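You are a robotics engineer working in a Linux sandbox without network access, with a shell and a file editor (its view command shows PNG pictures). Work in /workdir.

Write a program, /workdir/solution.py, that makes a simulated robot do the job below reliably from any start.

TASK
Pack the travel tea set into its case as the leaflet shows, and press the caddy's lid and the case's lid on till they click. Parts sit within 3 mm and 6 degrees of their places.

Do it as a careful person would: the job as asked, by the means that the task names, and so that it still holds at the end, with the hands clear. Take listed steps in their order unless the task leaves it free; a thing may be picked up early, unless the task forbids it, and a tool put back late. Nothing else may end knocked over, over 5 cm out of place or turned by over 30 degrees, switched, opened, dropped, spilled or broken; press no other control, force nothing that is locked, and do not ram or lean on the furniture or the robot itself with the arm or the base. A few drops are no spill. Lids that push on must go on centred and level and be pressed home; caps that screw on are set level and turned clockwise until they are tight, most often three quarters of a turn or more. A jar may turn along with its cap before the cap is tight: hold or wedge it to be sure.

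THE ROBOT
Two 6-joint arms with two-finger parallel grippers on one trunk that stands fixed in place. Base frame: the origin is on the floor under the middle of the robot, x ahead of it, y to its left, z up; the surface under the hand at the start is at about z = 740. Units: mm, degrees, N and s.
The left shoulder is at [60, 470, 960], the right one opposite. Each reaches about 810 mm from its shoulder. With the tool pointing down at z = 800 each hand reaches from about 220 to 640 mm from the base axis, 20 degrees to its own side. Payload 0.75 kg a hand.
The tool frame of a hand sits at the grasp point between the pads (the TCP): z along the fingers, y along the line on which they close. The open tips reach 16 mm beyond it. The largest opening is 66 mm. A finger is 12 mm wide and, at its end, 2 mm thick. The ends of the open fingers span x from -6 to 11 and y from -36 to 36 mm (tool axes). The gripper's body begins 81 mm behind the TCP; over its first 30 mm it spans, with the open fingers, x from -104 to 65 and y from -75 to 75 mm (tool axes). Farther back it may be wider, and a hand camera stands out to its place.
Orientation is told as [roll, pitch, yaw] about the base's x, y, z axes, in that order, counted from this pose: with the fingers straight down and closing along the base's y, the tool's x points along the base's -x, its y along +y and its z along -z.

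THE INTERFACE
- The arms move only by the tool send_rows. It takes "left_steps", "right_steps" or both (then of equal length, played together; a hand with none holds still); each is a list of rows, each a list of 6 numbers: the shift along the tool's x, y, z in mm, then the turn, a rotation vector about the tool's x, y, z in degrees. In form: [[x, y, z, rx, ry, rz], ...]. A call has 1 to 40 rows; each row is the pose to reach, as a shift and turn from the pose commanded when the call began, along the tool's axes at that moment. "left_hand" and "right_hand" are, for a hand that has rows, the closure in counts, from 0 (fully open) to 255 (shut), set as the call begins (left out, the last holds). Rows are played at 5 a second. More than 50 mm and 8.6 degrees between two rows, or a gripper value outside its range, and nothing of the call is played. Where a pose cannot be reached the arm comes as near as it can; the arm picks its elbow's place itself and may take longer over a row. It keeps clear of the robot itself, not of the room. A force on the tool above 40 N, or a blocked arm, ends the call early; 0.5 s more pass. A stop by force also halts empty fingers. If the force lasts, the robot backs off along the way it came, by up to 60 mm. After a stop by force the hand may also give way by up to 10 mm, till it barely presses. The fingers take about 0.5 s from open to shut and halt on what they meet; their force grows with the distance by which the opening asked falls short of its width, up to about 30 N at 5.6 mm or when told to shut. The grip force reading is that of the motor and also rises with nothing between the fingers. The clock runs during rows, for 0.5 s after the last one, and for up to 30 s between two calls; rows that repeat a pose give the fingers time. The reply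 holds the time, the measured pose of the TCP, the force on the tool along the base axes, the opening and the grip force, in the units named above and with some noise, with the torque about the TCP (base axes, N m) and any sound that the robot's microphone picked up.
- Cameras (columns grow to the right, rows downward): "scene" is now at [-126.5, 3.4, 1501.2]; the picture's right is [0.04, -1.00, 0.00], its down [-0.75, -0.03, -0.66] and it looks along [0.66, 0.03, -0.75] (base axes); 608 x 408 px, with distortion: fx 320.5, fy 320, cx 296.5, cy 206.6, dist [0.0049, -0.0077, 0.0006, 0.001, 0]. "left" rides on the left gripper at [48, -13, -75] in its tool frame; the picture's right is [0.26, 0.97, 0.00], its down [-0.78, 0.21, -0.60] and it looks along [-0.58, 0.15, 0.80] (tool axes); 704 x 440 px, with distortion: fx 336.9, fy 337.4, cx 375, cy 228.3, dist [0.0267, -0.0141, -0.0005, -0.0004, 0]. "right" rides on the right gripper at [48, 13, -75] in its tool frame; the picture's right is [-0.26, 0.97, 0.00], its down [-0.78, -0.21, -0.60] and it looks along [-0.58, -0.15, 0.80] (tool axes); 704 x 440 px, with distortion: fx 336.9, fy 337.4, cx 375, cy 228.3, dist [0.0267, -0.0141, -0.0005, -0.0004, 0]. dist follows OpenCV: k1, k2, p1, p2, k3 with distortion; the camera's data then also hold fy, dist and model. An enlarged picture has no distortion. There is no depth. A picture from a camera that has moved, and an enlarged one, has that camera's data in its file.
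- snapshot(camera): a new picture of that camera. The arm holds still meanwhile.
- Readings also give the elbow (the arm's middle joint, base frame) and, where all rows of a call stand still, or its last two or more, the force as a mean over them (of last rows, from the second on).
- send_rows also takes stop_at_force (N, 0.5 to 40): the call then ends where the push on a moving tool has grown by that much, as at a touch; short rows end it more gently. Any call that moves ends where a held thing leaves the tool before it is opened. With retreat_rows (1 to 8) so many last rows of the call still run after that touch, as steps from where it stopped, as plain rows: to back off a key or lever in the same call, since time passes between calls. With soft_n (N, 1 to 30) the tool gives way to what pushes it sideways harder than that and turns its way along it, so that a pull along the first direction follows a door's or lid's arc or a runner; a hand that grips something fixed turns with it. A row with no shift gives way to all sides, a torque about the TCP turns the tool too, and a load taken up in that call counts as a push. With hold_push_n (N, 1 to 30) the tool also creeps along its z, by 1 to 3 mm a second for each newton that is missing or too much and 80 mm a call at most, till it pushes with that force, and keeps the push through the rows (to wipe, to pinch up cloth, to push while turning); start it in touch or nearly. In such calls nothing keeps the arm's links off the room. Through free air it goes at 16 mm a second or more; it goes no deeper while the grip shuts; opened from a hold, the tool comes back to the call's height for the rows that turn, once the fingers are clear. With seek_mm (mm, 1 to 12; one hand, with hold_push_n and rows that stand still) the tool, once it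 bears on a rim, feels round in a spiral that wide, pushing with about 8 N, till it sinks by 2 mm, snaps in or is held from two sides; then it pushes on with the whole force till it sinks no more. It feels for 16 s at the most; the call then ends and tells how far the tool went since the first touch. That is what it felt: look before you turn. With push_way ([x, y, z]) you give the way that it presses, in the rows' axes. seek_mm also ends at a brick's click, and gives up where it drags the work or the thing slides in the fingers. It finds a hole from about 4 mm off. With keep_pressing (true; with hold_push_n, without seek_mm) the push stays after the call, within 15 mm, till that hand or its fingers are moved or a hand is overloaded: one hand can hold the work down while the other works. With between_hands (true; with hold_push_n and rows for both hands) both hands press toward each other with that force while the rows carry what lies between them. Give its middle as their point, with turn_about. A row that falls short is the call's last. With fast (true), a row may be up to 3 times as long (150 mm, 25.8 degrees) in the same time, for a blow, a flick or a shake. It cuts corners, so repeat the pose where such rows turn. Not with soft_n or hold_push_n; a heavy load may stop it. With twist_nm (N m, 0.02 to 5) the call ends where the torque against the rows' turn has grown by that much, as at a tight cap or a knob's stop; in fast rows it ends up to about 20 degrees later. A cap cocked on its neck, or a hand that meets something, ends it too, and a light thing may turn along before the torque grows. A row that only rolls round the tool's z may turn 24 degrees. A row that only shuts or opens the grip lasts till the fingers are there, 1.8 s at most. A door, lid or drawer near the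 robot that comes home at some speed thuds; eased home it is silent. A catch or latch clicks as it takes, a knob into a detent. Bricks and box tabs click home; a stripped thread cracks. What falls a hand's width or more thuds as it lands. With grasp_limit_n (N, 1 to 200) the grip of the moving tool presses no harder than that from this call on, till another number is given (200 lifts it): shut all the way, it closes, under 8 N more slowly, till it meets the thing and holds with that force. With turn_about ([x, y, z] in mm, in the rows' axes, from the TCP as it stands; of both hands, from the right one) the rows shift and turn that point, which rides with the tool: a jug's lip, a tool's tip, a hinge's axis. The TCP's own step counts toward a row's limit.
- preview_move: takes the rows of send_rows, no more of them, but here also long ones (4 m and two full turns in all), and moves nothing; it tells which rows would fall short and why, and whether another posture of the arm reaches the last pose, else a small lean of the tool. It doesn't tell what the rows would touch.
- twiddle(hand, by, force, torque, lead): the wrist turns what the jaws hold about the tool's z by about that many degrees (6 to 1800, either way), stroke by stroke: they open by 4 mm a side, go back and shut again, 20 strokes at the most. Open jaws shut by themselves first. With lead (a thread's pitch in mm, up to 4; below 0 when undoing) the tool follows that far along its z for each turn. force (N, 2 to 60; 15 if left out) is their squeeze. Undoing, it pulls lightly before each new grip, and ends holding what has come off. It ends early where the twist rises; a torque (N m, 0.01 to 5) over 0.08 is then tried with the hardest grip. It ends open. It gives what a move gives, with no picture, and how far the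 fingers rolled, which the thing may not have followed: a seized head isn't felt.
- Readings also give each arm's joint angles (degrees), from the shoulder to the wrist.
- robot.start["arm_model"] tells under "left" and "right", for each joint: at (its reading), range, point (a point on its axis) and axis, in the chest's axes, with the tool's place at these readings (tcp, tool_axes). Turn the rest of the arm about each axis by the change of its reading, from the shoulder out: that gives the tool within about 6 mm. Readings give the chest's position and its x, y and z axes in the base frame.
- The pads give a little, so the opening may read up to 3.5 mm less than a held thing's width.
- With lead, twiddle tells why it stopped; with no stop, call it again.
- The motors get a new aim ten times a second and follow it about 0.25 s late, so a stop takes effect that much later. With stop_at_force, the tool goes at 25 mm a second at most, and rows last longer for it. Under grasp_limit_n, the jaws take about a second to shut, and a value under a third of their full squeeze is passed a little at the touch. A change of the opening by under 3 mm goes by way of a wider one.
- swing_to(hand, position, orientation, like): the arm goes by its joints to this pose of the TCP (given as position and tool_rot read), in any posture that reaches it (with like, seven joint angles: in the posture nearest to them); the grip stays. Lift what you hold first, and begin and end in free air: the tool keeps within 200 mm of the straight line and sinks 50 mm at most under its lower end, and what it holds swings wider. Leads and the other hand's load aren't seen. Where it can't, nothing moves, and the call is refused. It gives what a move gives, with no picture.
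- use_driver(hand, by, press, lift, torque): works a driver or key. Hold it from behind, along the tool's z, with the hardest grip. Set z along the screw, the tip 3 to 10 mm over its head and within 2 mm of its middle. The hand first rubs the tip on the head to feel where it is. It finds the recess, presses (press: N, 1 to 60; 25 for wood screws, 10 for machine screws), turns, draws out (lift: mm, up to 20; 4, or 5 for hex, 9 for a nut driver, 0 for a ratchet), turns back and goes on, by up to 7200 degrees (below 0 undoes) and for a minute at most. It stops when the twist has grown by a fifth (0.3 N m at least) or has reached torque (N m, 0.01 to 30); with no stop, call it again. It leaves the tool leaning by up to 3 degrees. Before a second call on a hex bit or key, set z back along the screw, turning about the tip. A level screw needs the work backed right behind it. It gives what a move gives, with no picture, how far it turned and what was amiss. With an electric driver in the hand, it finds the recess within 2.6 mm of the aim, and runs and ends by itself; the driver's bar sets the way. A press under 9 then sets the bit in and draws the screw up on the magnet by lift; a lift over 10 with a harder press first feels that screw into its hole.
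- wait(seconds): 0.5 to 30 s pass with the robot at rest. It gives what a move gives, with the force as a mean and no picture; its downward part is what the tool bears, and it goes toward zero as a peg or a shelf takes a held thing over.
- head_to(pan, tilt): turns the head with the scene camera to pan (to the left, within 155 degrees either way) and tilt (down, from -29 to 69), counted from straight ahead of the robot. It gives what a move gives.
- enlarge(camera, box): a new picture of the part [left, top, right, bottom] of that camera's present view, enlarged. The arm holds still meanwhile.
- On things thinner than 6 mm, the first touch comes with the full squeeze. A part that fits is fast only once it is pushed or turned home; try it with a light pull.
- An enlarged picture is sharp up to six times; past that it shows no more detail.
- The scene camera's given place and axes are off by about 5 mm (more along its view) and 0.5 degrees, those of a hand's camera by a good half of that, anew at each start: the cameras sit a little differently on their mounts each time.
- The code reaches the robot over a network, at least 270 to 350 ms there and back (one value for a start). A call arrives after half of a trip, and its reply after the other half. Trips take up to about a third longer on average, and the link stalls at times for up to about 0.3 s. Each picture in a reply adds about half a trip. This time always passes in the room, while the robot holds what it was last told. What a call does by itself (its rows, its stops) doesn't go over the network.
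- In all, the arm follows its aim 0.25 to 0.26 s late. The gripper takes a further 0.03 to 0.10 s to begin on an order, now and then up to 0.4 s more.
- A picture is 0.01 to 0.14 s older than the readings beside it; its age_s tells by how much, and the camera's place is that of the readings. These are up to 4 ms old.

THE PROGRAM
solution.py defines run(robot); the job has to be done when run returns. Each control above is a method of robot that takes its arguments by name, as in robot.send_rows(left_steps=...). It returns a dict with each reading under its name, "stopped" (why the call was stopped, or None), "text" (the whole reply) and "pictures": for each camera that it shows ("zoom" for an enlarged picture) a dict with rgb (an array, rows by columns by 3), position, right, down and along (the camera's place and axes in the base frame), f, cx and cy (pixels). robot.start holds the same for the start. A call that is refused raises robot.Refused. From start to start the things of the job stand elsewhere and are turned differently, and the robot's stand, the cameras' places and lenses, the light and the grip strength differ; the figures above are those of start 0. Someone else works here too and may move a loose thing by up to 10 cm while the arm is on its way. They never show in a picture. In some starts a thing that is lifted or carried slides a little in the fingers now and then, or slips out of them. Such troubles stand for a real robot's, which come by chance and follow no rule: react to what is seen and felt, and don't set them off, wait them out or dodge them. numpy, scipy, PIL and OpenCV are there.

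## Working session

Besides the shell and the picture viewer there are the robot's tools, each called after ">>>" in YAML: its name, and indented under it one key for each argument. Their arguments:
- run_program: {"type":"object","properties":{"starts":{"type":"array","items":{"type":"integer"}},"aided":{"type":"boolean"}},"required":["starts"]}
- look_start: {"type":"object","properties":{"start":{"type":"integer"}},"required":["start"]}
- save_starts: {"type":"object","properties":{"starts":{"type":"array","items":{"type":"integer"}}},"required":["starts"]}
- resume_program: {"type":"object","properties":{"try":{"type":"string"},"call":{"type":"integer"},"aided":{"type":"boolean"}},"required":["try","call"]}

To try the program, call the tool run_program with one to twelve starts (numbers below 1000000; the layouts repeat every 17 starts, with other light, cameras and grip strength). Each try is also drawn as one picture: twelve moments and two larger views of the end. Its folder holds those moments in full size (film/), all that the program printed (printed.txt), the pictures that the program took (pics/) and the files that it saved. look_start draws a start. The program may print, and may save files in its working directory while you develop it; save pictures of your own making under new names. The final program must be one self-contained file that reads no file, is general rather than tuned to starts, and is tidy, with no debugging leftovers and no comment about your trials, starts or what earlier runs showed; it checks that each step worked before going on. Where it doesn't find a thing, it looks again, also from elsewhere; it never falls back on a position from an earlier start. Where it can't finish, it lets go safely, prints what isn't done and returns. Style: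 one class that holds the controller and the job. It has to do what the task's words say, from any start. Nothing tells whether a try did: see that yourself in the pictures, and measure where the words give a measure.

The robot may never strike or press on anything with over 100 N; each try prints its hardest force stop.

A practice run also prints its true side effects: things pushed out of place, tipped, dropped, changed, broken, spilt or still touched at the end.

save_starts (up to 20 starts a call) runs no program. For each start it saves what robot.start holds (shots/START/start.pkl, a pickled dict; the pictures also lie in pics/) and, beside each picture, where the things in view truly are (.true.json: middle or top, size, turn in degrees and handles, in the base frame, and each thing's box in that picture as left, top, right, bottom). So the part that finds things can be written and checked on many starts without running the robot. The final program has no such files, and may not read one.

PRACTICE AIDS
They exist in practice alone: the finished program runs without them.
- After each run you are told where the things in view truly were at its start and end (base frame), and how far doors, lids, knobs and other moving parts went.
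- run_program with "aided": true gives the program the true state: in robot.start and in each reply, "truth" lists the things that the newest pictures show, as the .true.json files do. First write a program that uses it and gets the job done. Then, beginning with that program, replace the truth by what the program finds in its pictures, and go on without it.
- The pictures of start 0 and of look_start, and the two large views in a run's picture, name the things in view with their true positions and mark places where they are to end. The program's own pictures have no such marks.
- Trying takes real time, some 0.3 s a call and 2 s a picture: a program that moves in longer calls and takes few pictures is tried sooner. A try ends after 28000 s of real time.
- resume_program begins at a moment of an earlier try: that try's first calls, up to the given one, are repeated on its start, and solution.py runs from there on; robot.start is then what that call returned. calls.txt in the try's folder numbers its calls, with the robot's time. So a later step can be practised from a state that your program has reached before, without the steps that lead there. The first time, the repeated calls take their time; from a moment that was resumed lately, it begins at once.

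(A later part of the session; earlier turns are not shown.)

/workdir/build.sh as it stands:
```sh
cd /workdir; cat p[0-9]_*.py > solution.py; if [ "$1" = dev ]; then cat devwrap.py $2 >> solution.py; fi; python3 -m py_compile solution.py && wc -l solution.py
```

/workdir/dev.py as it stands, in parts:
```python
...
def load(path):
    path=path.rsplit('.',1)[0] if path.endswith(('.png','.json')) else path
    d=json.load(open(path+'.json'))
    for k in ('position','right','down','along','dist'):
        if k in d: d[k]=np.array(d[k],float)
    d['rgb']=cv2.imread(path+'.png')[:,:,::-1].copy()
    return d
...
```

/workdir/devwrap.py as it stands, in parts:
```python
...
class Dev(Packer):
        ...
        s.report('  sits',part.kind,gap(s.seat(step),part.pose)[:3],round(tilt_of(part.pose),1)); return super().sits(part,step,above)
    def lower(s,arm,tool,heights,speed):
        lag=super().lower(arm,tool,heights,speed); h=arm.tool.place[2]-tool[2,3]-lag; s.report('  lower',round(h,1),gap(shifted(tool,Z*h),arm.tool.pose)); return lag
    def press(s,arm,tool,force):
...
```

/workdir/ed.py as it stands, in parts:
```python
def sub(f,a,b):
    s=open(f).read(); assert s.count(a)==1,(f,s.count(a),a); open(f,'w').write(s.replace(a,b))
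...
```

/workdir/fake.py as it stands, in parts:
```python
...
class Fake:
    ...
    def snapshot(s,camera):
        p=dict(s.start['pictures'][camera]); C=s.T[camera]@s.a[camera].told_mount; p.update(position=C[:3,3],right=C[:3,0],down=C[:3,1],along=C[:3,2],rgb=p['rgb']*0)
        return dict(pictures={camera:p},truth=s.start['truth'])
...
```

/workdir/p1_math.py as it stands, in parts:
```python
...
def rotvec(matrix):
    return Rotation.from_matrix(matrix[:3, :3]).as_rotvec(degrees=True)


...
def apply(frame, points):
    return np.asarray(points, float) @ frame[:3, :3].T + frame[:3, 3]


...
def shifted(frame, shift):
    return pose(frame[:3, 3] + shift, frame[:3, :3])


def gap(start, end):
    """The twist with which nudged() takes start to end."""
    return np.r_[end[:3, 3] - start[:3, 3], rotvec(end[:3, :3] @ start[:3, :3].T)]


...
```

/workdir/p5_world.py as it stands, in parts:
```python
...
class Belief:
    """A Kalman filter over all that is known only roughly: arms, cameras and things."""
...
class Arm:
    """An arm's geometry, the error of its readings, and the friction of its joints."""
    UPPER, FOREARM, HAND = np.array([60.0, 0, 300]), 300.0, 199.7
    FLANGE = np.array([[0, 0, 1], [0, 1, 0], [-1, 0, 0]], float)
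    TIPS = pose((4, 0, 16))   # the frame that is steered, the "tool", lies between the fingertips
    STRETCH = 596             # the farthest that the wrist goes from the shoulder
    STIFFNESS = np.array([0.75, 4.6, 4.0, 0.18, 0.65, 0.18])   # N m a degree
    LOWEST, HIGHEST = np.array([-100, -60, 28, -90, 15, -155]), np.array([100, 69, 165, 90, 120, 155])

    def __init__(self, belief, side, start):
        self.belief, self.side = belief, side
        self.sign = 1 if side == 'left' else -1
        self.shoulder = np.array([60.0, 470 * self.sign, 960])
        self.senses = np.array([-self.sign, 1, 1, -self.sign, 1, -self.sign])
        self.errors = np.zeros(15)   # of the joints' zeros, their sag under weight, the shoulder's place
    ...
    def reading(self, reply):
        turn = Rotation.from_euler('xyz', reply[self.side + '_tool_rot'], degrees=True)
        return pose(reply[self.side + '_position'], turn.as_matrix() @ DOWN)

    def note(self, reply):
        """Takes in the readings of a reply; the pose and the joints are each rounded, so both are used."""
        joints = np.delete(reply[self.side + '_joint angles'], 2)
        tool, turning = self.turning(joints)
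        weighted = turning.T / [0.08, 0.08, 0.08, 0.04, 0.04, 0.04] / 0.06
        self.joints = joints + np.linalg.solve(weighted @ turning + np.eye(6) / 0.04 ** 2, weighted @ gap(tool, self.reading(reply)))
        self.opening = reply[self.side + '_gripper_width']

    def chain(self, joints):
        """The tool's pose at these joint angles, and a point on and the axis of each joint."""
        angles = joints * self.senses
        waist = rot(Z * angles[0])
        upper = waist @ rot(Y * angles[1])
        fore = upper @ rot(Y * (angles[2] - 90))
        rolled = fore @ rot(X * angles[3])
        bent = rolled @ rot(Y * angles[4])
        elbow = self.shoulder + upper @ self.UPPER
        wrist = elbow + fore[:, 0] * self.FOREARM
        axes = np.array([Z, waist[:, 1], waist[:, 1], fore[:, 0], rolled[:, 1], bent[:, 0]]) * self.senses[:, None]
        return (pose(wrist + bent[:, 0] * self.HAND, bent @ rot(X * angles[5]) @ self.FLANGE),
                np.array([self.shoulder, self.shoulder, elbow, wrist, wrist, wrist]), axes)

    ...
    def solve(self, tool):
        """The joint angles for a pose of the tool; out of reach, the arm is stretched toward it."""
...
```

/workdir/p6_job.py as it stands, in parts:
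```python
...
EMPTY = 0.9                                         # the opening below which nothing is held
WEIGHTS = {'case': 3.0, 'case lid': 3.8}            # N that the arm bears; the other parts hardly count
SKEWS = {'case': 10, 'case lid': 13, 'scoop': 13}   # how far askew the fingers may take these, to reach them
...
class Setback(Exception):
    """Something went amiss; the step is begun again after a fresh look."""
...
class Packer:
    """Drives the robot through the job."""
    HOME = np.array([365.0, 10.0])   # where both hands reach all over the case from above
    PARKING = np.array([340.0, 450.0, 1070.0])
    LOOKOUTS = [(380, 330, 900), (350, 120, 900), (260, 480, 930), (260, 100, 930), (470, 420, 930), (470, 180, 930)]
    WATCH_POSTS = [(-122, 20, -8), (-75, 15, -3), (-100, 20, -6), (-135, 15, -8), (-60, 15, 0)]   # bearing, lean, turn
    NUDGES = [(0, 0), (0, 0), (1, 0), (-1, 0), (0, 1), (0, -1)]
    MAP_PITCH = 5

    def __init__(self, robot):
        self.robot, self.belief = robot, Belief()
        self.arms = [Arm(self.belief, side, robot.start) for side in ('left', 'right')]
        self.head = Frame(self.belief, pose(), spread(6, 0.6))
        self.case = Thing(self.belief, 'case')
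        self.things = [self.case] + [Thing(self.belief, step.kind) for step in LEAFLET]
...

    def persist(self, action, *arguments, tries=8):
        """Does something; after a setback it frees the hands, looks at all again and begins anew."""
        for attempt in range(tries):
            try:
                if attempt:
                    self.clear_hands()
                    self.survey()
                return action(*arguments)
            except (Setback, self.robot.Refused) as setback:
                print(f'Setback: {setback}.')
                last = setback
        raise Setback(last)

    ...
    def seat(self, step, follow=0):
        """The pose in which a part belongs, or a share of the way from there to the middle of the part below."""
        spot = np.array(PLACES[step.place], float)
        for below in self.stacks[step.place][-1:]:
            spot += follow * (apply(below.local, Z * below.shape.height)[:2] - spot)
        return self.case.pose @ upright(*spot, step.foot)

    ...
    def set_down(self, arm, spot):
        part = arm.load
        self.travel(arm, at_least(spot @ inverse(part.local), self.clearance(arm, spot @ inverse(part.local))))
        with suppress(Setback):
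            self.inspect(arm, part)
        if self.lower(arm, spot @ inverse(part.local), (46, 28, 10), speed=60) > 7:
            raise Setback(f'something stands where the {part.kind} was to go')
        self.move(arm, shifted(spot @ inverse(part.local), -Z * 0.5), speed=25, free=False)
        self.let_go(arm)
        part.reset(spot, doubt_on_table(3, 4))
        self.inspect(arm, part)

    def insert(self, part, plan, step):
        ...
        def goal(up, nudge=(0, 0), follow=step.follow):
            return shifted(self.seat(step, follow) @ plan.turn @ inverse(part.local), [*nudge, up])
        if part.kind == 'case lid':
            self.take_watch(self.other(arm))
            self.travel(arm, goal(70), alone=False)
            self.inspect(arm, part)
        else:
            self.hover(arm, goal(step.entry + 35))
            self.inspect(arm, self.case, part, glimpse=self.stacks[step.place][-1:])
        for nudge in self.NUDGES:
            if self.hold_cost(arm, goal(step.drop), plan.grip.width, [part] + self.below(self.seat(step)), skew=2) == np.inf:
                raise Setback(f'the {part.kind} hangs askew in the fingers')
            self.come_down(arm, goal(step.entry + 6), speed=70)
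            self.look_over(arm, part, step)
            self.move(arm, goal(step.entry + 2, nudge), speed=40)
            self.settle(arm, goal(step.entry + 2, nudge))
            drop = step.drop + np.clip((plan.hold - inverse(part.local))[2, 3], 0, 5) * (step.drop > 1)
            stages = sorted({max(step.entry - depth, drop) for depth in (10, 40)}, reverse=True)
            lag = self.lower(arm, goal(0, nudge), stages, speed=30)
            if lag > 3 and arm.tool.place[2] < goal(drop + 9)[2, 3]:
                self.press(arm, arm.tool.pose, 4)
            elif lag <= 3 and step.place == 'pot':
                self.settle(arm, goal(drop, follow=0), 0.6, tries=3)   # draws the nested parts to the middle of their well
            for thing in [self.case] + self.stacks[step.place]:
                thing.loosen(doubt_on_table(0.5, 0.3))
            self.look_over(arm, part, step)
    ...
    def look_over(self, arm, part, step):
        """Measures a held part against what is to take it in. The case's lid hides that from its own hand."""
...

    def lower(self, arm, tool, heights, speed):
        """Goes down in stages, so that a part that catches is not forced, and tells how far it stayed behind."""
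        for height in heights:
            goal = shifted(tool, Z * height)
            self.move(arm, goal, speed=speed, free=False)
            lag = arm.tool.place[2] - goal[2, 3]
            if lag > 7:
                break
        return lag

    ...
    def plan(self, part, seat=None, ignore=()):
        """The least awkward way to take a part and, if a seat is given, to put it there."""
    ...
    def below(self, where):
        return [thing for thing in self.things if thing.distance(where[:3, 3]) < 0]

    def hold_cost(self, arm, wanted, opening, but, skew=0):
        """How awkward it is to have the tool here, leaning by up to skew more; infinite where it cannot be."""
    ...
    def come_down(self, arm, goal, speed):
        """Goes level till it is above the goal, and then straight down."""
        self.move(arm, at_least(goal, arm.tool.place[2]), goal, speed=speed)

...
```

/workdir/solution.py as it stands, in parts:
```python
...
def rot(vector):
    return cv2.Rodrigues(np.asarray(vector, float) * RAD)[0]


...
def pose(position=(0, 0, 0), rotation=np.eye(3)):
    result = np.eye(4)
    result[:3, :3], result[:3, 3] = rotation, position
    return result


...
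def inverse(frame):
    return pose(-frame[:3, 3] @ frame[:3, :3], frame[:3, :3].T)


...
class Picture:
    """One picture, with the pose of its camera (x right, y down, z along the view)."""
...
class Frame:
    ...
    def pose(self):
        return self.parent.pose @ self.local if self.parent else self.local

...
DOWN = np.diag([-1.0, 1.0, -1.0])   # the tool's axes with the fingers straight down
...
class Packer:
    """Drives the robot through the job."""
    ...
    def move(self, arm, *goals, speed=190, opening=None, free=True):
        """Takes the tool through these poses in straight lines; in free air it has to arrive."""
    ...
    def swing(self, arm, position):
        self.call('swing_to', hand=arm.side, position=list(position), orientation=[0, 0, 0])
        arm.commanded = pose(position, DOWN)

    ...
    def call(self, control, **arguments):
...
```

```bash
cd /workdir && sed -n 1,60p p4_vision.py; python3 - <<'EOF'
import pickle,glob,numpy as np
exec(''.join(open(f).read() for f in sorted(glob.glob('/workdir/p[0-9]_*.py'))))
np.set_printoptions(suppress=True,precision=2,linewidth=200)
for i in range(8):
    st=pickle.load(open(f'shots/{i}/start.pkl','rb'))
    for side in('left','right'):
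        a=Arm(Belief(),side,st); j=a.joints.copy(); a.note(st)
        print(i,side[0],a.told_mount[:3,3],rotvec(a.told_mount),gap(a.reading(st),a.chain(a.joints)[0]))
print({k:v for k,v in st['pictures']['left'].items() if k!='rgb'})
EOF
```

```text
# ---------------------------------------------------------------- pictures

def sample(image, pixels):
    pixels = np.asarray(pixels, np.float32)
    if pixels.ndim == 2:
        return sample(image, pixels[None])[0]
    return cv2.remap(image, pixels, None, cv2.INTER_LINEAR, borderMode=cv2.BORDER_REPLICATE)


class Fit:
    """A thing's pose in a camera's frame, what the picture tells of it, and how well it matches."""

    def __init__(self, frame, information, score, seen):
        self.frame, self.information, self.score, self.seen = frame, information, score, seen


class Picture:
    """One picture, with the pose of its camera (x right, y down, z along the view)."""
    STRIDE = 0.5   # pixels between samples across an edge

    def __init__(self, data):
        self.rgb = np.asarray(data['rgb'])
        self.size = np.array(self.rgb.shape[1::-1])
        self.focal = np.array([data['f'], data.get('fy', data['f'])], float)
        self.centre = np.array([data['cx'], data['cy']], float)
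        self.lens = np.asarray(data.get('dist', np.zeros(5)), float)
        axes = np.array([data['right'], data['down'], data['along']], float).T
        self.camera = pose(data['position'], Rotation.from_matrix(axes).as_matrix())
        self.smooth = cv2.GaussianBlur(self.rgb.astype(np.float32), (0, 0), 0.7)
        self.screens = []   # (shape, pose in the camera's frame) of what may hide other things

    def pixels(self, points):
        flat = np.clip(points[..., :2] / np.maximum(points[..., 2:], 1e-3), -1.6, 1.6)
        x, y = flat[..., 0], flat[..., 1]
        k1, k2, p1, p2, k3 = self.lens
        r2 = x * x + y * y
        gain = 1 + r2 * (k1 + r2 * (k2 + r2 * k3))
        bent = np.stack([x * gain + 2 * p1 * x * y + p2 * (r2 + 2 * x * x),
                         y * gain + 2 * p2 * x * y + p1 * (r2 + 2 * y * y)], axis=-1)
        return bent * self.focal + self.centre

    def holds(self, pixels, border=3):
        return np.all((pixels > border) & (pixels < self.size - 1 - border), axis=-1)

    def visible_edges(self, shape, frame):
        eye = inverse(frame)[:3, 3]
        edges = shape.edges(eye)
        points = apply(frame, edges[:, :3]) + self.outward(edges, frame) * edges[:, 9:10]
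        keep = self.holds(self.pixels(points)) & (points[:, 2] > 10)
        if not shape.hollow:
            keep[keep] = ~shape.hides(apply(inverse(frame), points[keep]), eye)
        return edges[keep][self.unscreened(points[keep])]

    def unscreened(self, points):
        keep = np.ones(len(points), bool)
        for other, where in self.screens:
            back = inverse(where)
            keep[keep] = ~other.hides(apply(back, points[keep]), back[:3, 3], start=0.0)
        return keep
0 l [ 47.76 -12.18 -75.04] [-31.18 -23.95  72.48] [ 0.04 -0.04  0.01  0.04  0.06 -0.01]
0 r [ 48.7   12.97 -74.35] [-25.72 -33.32 100.88] [ 0.01  0.01  0.01 -0.02  0.04  0.01]
1 l [ 48.46 -13.71 -75.05] [-31.08 -24.06  72.52] [ 0.1  -0.02  0.01  0.03  0.08 -0.06]
1 r [ 47.82  12.75 -74.07] [-25.59 -33.4  100.82] [ 0.01  0.03 -0.02 -0.01  0.03  0.03]
2 l [ 47.67 -12.03 -75.21] [-31.09 -23.99  72.45] [ 0.03 -0.03  0.02 -0.01  0.07 -0.04]
2 r [ 48.57  12.97 -74.51] [-25.64 -33.37 100.86] [ 0.03  0.1   0.01 -0.05  0.07 -0.03]
3 l [ 48.79 -12.31 -75.31] [-31.12 -24.01  72.37] [ 0.04 -0.05  0.05  0.06  0.12  0.02]
3 r [ 48.47  12.11 -74.38] [-25.67 -33.49 100.78] [ 0.02 -0.01  0.02 -0.02  0.05  0.02]
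4 l [ 49.06 -13.32 -75.04] [-31.1  -23.97  72.33] [ 0.08 -0.04 -0.   -0.01  0.05  0.01]
4 r [ 48.02  12.65 -73.97] [-25.64 -33.32 100.79] [ 0.    0.02 -0.01 -0.    0.04  0.03]
5 l [ 48.4  -11.7  -75.09] [-31.14 -23.93  72.39] [ 0.01 -0.02  0.01  0.    0.03  0.01]
5 r [ 48.69  12.52 -74.08] [-25.69 -33.33 100.73] [ 0.06  0.03  0.01 -0.02  0.06  0.08]
6 l [ 48.68 -13.68 -74.79] [-31.15 -24.02  72.44] [ 0.04 -0.03  0.02  0.01  0.08  0.  ]
6 r [ 47.79  12.72 -74.29] [-25.7  -33.37 100.77] [ 0.05  0.08  0.   -0.04  0.04  0.04]
7 l [ 48.07 -11.93 -75.26] [-31.12 -23.87  72.51] [ 0.   -0.02  0.03  0.02  0.08 -0.03]
7 r [ 48.79  12.87 -74.15] [-25.61 -33.31 100.83] [ 0.06  0.09  0.01 -0.06  0.08  0.04]
{'position': array([ 274.3,  135.8, 1109. ]), 'right': array([-0.25,  0.97,  0.01]), 'down': array([0.78, 0.2 , 0.59]), 'along': array([ 0.57,  0.16, -0.81]), 'f': 336.9, 'cx': 375.0, 'cy': 228.3, 'fy': 337.4, 'dist': array([ 0.03, -0.01, -0.  , -0.  ,  0.  ]), 'model': 'radial', 'age_s': 0.044}
```

```bash
cd /workdir && mkdir -p bak6 && cp p[0-9]_*.py devwrap.py bak6/ && cat > x1.py <<'EOF'
def run(robot):
    np.set_printoptions(suppress=True,precision=2,linewidth=200)
    p=Packer(robot)
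    for arm in p.arms: print(arm.side,'start',arm.told_mount[:3,3],rotvec(arm.told_mount))
    def tell(arm,tag):
        pic=Picture(robot.snapshot(camera=arm.side)['pictures'][arm.side]); m=inverse(arm.chain(arm.joints)[0])@pic.camera
        print(arm.side,tag,m[:3,3],rotvec(m))
    for arm in p.arms: p.swing(arm, p.PARKING*[1,arm.sign,1])
    p.call('head_to',pan=0,tilt=52)
    for arm in p.arms: tell(arm,'parked')
    for arm in p.arms:
        for l,yaw in (((380,330,930),0),((350,120,930),60),((350,120,920),60)):
            p.move(arm,pose(np.multiply(l,[1,arm.sign,1]),rot(Z*yaw*-arm.sign)@DOWN)); tell(arm,'moved')
        p.call('wait',seconds=1); tell(arm,'waited')
        p.swing(arm, p.PARKING*[1,arm.sign,1]); tell(arm,'swung')
EOF
cat p[0-9]_*.py x1.py > solution.py
```

```text
(no output)
```

>>> run_program:
  starts: [54,55]
  aided: true

```text
start 54: the program ran to its end; ended at 33 s after 25 calls; force stops 0; side effects: none; picture: runs/026_start54/film.png
truly, at the start (base frame, mm): fitted travel case middle [531.0, -22.0, 759.0], turned -91.0 degrees; glass pitcher middle [494.0, -202.0, 767.0], turned 108.0 degrees; travel teapot middle [397.0, -309.0, 763.0], turned -10.0 degrees; china strainer middle [529.0, -476.0, 755.0], turned -154.0 degrees; travel teapot lid middle [369.0, -106.0, 754.0], turned 60.0 degrees; travel cup middle [490.0, 289.0, 755.0], turned -83.0 degrees; travel cup middle [587.0, 396.0, 755.0], turned -10.0 degrees; travel cup middle [495.0, 186.0, 755.0], turned -158.0 degrees; travel cup middle [362.0, 194.0, 755.0], turned -158.0 degrees; travel cup middle [498.0, 473.0, 755.0], turned -157.0 degrees; travel cup middle [493.0, 392.0, 755.0], turned 95.0 degrees; pocket caddy middle [615.0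, 287.0, 769.0], turned 88.0 degrees; clay persimmon middle [598.0, 193.0, 755.0], turned -99.0 degrees; bamboo leaf scoop middle [386.0, 313.0, 748.0], turned -50.0 degrees; pocket caddy lid middle [393.0, 85.0, 748.0], turned 103.0 degrees; travel case lid middle [649.0, -278.0, 786.0], turned -95.0 degrees
truly, at the end (base frame, mm): fitted travel case middle [531.0, -22.0, 759.0], turned -91.0 degrees; glass pitcher middle [494.0, -202.0, 767.0], turned 108.0 degrees; travel teapot middle [397.0, -309.0, 763.0], turned -10.0 degrees; china strainer middle [529.0, -476.0, 755.0], turned -154.0 degrees; travel teapot lid middle [369.0, -106.0, 754.0], turned 60.0 degrees; travel cup middle [490.0, 289.0, 755.0], turned -83.0 degrees; travel cup middle [587.0, 396.0, 755.0], turned -10.0 degrees; travel cup middle [495.0, 186.0, 755.0], turned -158.0 degrees; travel cup middle [362.0, 194.0, 755.0], turned -158.0 degrees; travel cup middle [498.0, 473.0, 755.0], turned -157.0 degrees; travel cup middle [493.0, 392.0, 755.0], turned 95.0 degrees; pocket caddy middle [615.0, 287.0, 769.0], turned 88.0 degrees; clay persimmon middle [598.0, 193.0, 755.0], turned -99.0 degrees; bamboo leaf scoop middle [386.0, 313.0, 748.0], turned -50.0 degrees; pocket caddy lid middle [393.0, 85.0, 748.0], turned 103.0 degrees; travel case lid middle [649.0, -278.0, 786.0], turned -95.0 degrees
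left start [ 47.09 -12.05 -74.86] [-31.21 -23.91  72.54]
right start [ 48.83  12.79 -73.93] [-25.79 -33.24 100.88]
left parked [ 47.5  -11.99 -75.1 ] [-31.29 -23.98  72.44]
right parked [ 49.26  12.43 -74.21] [-25.64 -33.21 100.89]
left moved [ 47.4  -12.03 -75.13] [-31.26 -23.99  72.5 ]
left moved [ 48.47 -11.67 -75.06] [-31.2  -23.92  72.52]
left moved [ 48.75 -11.44 -75.03] [-31.25 -23.85  72.55]
left waited [ 48.72 -11.68 -75.04] [-31.19 -23.92  72.51]
left swung [ 47.85 -11.41 -74.93] [-31.32 -23.9   72.34]
right moved [ 48.78  12.86 -74.01] [-25.83 -33.33 100.9 ]
right moved [ 48.36  13.39 -73.96] [-25.92 -33.45 100.86]
right moved [ 48.27  13.08 -73.77] [-25.96 -33.53 100.84]
right waited [ 48.44  13.13 -73.98] [-25.89 -33.46 100.84]
right swung [ 49.13  12.25 -73.94] [-25.66 -33.34 101.13]

start 55: the program ran to its end; ended at 34 s after 25 calls; force stops 0; side effects: none; picture: runs/026_start55/film.png
truly, at the start (base frame, mm): fitted travel case middle [511.0, 57.0, 759.0], turned -93.0 degrees; glass pitcher middle [365.0, -103.0, 767.0], turned 14.0 degrees; travel teapot middle [492.0, -362.0, 763.0], turned 55.0 degrees; china strainer middle [341.0, -394.0, 755.0], turned -95.0 degrees; travel teapot lid middle [315.0, 4.0, 754.0], turned 75.0 degrees; travel cup middle [645.0, 35.0, 755.0], turned -42.0 degrees; travel cup middle [576.0, 419.0, 755.0], turned 155.0 degrees; travel cup middle [417.0, 280.0, 755.0], turned 116.0 degrees; travel cup middle [326.0, 334.0, 755.0], turned 161.0 degrees; travel cup middle [528.0, 322.0, 755.0], turned -28.0 degrees; travel cup middle [419.0, 429.0, 755.0], turned 13.0 degrees; pocket caddy middle [502.0, 238.0, 769.0], turned -165.0 degrees; clay persimmon middle [330.0, 413.0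, 755.0], turned 98.0 degrees; bamboo leaf scoop middle [324.0, 116.0, 748.0], turned 123.0 degrees; pocket caddy lid middle [525.0, 519.0, 748.0], turned 65.0 degrees; travel case lid middle [574.0, -189.0, 786.0], turned 176.0 degrees
truly, at the end (base frame, mm): fitted travel case middle [511.0, 57.0, 759.0], turned -93.0 degrees; glass pitcher middle [365.0, -103.0, 767.0], turned 14.0 degrees; travel teapot middle [492.0, -362.0, 763.0], turned 55.0 degrees; china strainer middle [341.0, -394.0, 755.0], turned -95.0 degrees; travel teapot lid middle [315.0, 4.0, 754.0], turned 75.0 degrees; travel cup middle [645.0, 35.0, 755.0], turned -42.0 degrees; travel cup middle [576.0, 419.0, 755.0], turned 155.0 degrees; travel cup middle [417.0, 280.0, 755.0], turned 116.0 degrees; travel cup middle [326.0, 334.0, 755.0], turned 161.0 degrees; travel cup middle [528.0, 322.0, 755.0], turned -28.0 degrees; travel cup middle [419.0, 429.0, 755.0], turned 13.0 degrees; pocket caddy middle [502.0, 238.0, 769.0], turned -165.0 degrees; clay persimmon middle [330.0, 413.0, 755.0], turned 98.0 degrees; bamboo leaf scoop middle [324.0, 116.0, 748.0], turned 123.0 degrees; pocket caddy lid middle [525.0, 519.0, 748.0], turned 65.0 degrees; travel case lid middle [574.0, -189.0, 786.0], turned 176.0 degrees
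left start [ 48.43 -13.69 -75.25] [-31.23 -23.89  72.48]
right start [ 47.76  13.11 -74.09] [-25.7  -33.36 100.87]
left parked [ 48.62 -13.83 -74.89] [-31.3  -23.98  72.44]
right parked [ 48.01  12.83 -74.26] [-25.77 -33.39 100.84]
left moved [ 48.63 -13.8  -75.38] [-31.3  -23.96  72.4 ]
left moved [ 47.41 -14.06 -75.02] [-31.26 -23.94  72.47]
left moved [ 47.81 -13.43 -75.05] [-31.18 -23.97  72.44]
left waited [ 47.63 -13.39 -74.98] [-31.18 -23.95  72.46]
left swung [ 49.35 -13.76 -75.57] [-31.38 -24.    72.1 ]
right moved [ 47.62  13.12 -74.47] [-25.86 -33.35 100.81]
right moved [ 47.71  12.4  -74.39] [-25.84 -33.46 100.83]
right moved [ 47.79  12.27 -74.06] [-25.91 -33.61 100.76]
right waited [ 47.99  12.4  -74.17] [-25.88 -33.46 100.84]
right swung [ 48.22  12.61 -73.92] [-25.68 -33.33 100.97]
```

```bash
cd /workdir && python3 - <<'EOF'
import pickle,glob,numpy as np
np.set_printoptions(suppress=True,precision=2,linewidth=200)
D=[]
for f in sorted(glob.glob('runs/02[45]_*/calls.pkl')):
    C=[c for c in pickle.load(open(f,'rb')) if 'left_position' in c[3]]
    for a,b in zip(C,C[1:]):
        if a[1]!='send_rows': continue
        s='left' if 'left_steps' in a[2] else 'right'
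        if s+'_steps' in b[2] or b[2].get('hand')==s: continue
        D.append(np.r_[np.subtract(b[3][s+'_position'],a[3][s+'_position']),np.subtract(b[3][s+'_tool_rot'],a[3][s+'_tool_rot'])])
D=np.abs(D); print(len(D)); print(np.percentile(D,[50,90,99,100],axis=0))
EOF
grep -n "told_mount" p*.py devwrap.py dry.py
```

```text
54
[[0.6  0.3  1.   0.1  0.1  0.  ]
 [1.27 0.7  2.55 0.3  0.2  0.1 ]
 [1.55 1.05 3.93 0.35 0.3  0.29]
 [1.6  1.1  4.3  0.4  0.3  0.4 ]]
p5_world.py:132:        self.told_mount = inverse(self.reading(start)) @ Picture(start['pictures'][side]).camera
p5_world.py:133:        self.camera = Frame(belief, inverse(self.TIPS) @ self.told_mount, spread(3, 0.35), self.tool)
p6_job.py:555:        arm.joints = arm.solve(picture.camera @ inverse(arm.told_mount))
```

```bash
cd /workdir && cat ed.py && python3 - <<'EOF'
from ed import *
sub('p5_world.py',"""        self.told_mount = inverse(self.reading(start)) @ Picture(start['pictures'][side]).camera
""","""        camera = Picture(start['pictures'][side]).camera
        self.told_shift = camera[:3, 3] - apply(self.reading(start), self.MOUNT * [1, self.sign, 1])
        self.told_mount = inverse(self.reading(start)) @ shifted(camera, -self.told_shift)
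""")
sub('p5_world.py',"""    TIPS = pose((4, 0, 16))   # the frame that is steered, the "tool", lies between the fingertips
""","""    TIPS = pose((4, 0, 16))   # the frame that is steered, the "tool", lies between the fingertips
    MOUNT = np.array([48.3, -12.75, -75])   # the left camera's place on its hand
""")
sub('p5_world.py',"""    def chain(self, joints):
""","""    def note_camera(self, camera):
        \"\"\"Takes the joints from the told pose of the hand's camera, which is a fixed shift off the readings.\"\"\"
        self.joints = self.solve(shifted(camera, -self.told_shift) @ inverse(self.told_mount))

    def chain(self, joints):
""")
sub('p6_job.py',"""        arm.joints = arm.solve(picture.camera @ inverse(arm.told_mount))
""","""        arm.note_camera(picture.camera)
""")
sub('p6_job.py',"'case lid': 3.8}","'case lid': 1.7}")
sub('p6_job.py',"NUDGES = [(0, 0), (0, 0), (1, 0), (-1, 0), (0, 1), (0, -1)]","NUDGES = [(0, 0), (0, 0), (-1, 0), (1, 0), (0, -1), (0, 1), *product((-1.5, 1.5), repeat=2)]")
sub('p6_job.py',"tries=8):","tries=10):")
sub('p6_job.py',"""        if self.lower(arm, spot @ inverse(part.local), (46, 28, 10), speed=60) > 7:
            raise Setback(f'something stands where the {part.kind} was to go')
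        self.move(arm, shifted(spot @ inverse(part.local), -Z * 0.5), speed=25, free=False)
""","""        for heights, speed in (((46, 28, 10), 60), ((-0.5,), 25)):
            if self.lower(arm, spot @ inverse(part.local), heights, speed, slack=13) > 13:
                raise Setback(f'something stands where the {part.kind} was to go')
""")
sub('p6_job.py',"def lower(self, arm, tool, heights, speed):","def lower(self, arm, tool, heights, speed, slack=7):")
sub('p6_job.py',"            if lag > 7:\n                break","            if lag > slack:\n                break")
sub('p6_job.py',"""            if self.hold_cost(arm, goal(step.drop), plan.grip.width, [part] + self.below(self.seat(step)), skew=2) == np.inf:
                raise Setback(f'the {part.kind} hangs askew in the fingers')
            self.come_down(arm, goal(step.entry + 6), speed=70)
            self.look_over(arm, part, step)
""","""            if self.hold_cost(arm, goal(step.drop), plan.grip.width, [part] + self.below(self.seat(step)), skew=2) == np.inf:
                raise Setback(f'the {part.kind} hangs askew in the fingers')
            self.come_down(arm, goal(step.entry + 6), speed=70)
            self.look_over(arm, part, step)
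            slid = (plan.hold - inverse(part.local))[2, 3]
            if slid > 7:
                raise Setback(f'the {part.kind} has slid too far up in the fingers')
""")
sub('p6_job.py',"np.clip((plan.hold - inverse(part.local))[2, 3], 0, 5)","np.clip(slid, 0, 5)")
sub('devwrap.py',"""    def lower(s,arm,tool,heights,speed):
        lag=super().lower(arm,tool,heights,speed);""","""    def lower(s,arm,tool,heights,speed,**k):
        lag=super().lower(arm,tool,heights,speed,**k);""")
EOF
awk 'length>130{print FILENAME": "FNR": "length}' p[0-9]_*.py; bash build.sh dev
```

```text
def sub(f,a,b):
    s=open(f).read(); assert s.count(a)==1,(f,s.count(a),a); open(f,'w').write(s.replace(a,b))
def between(f,a,b,new):
    s=open(f).read(); i=s.index(a); j=s.index(b,i); open(f,'w').write(s[:i]+new+s[j:])
p5_world.py: 152: 133
p5_world.py: 183: 131
p6_job.py: 442: 133
p6_job.py: 539: 141
p6_job.py: 672: 138
1666 solution.py
```

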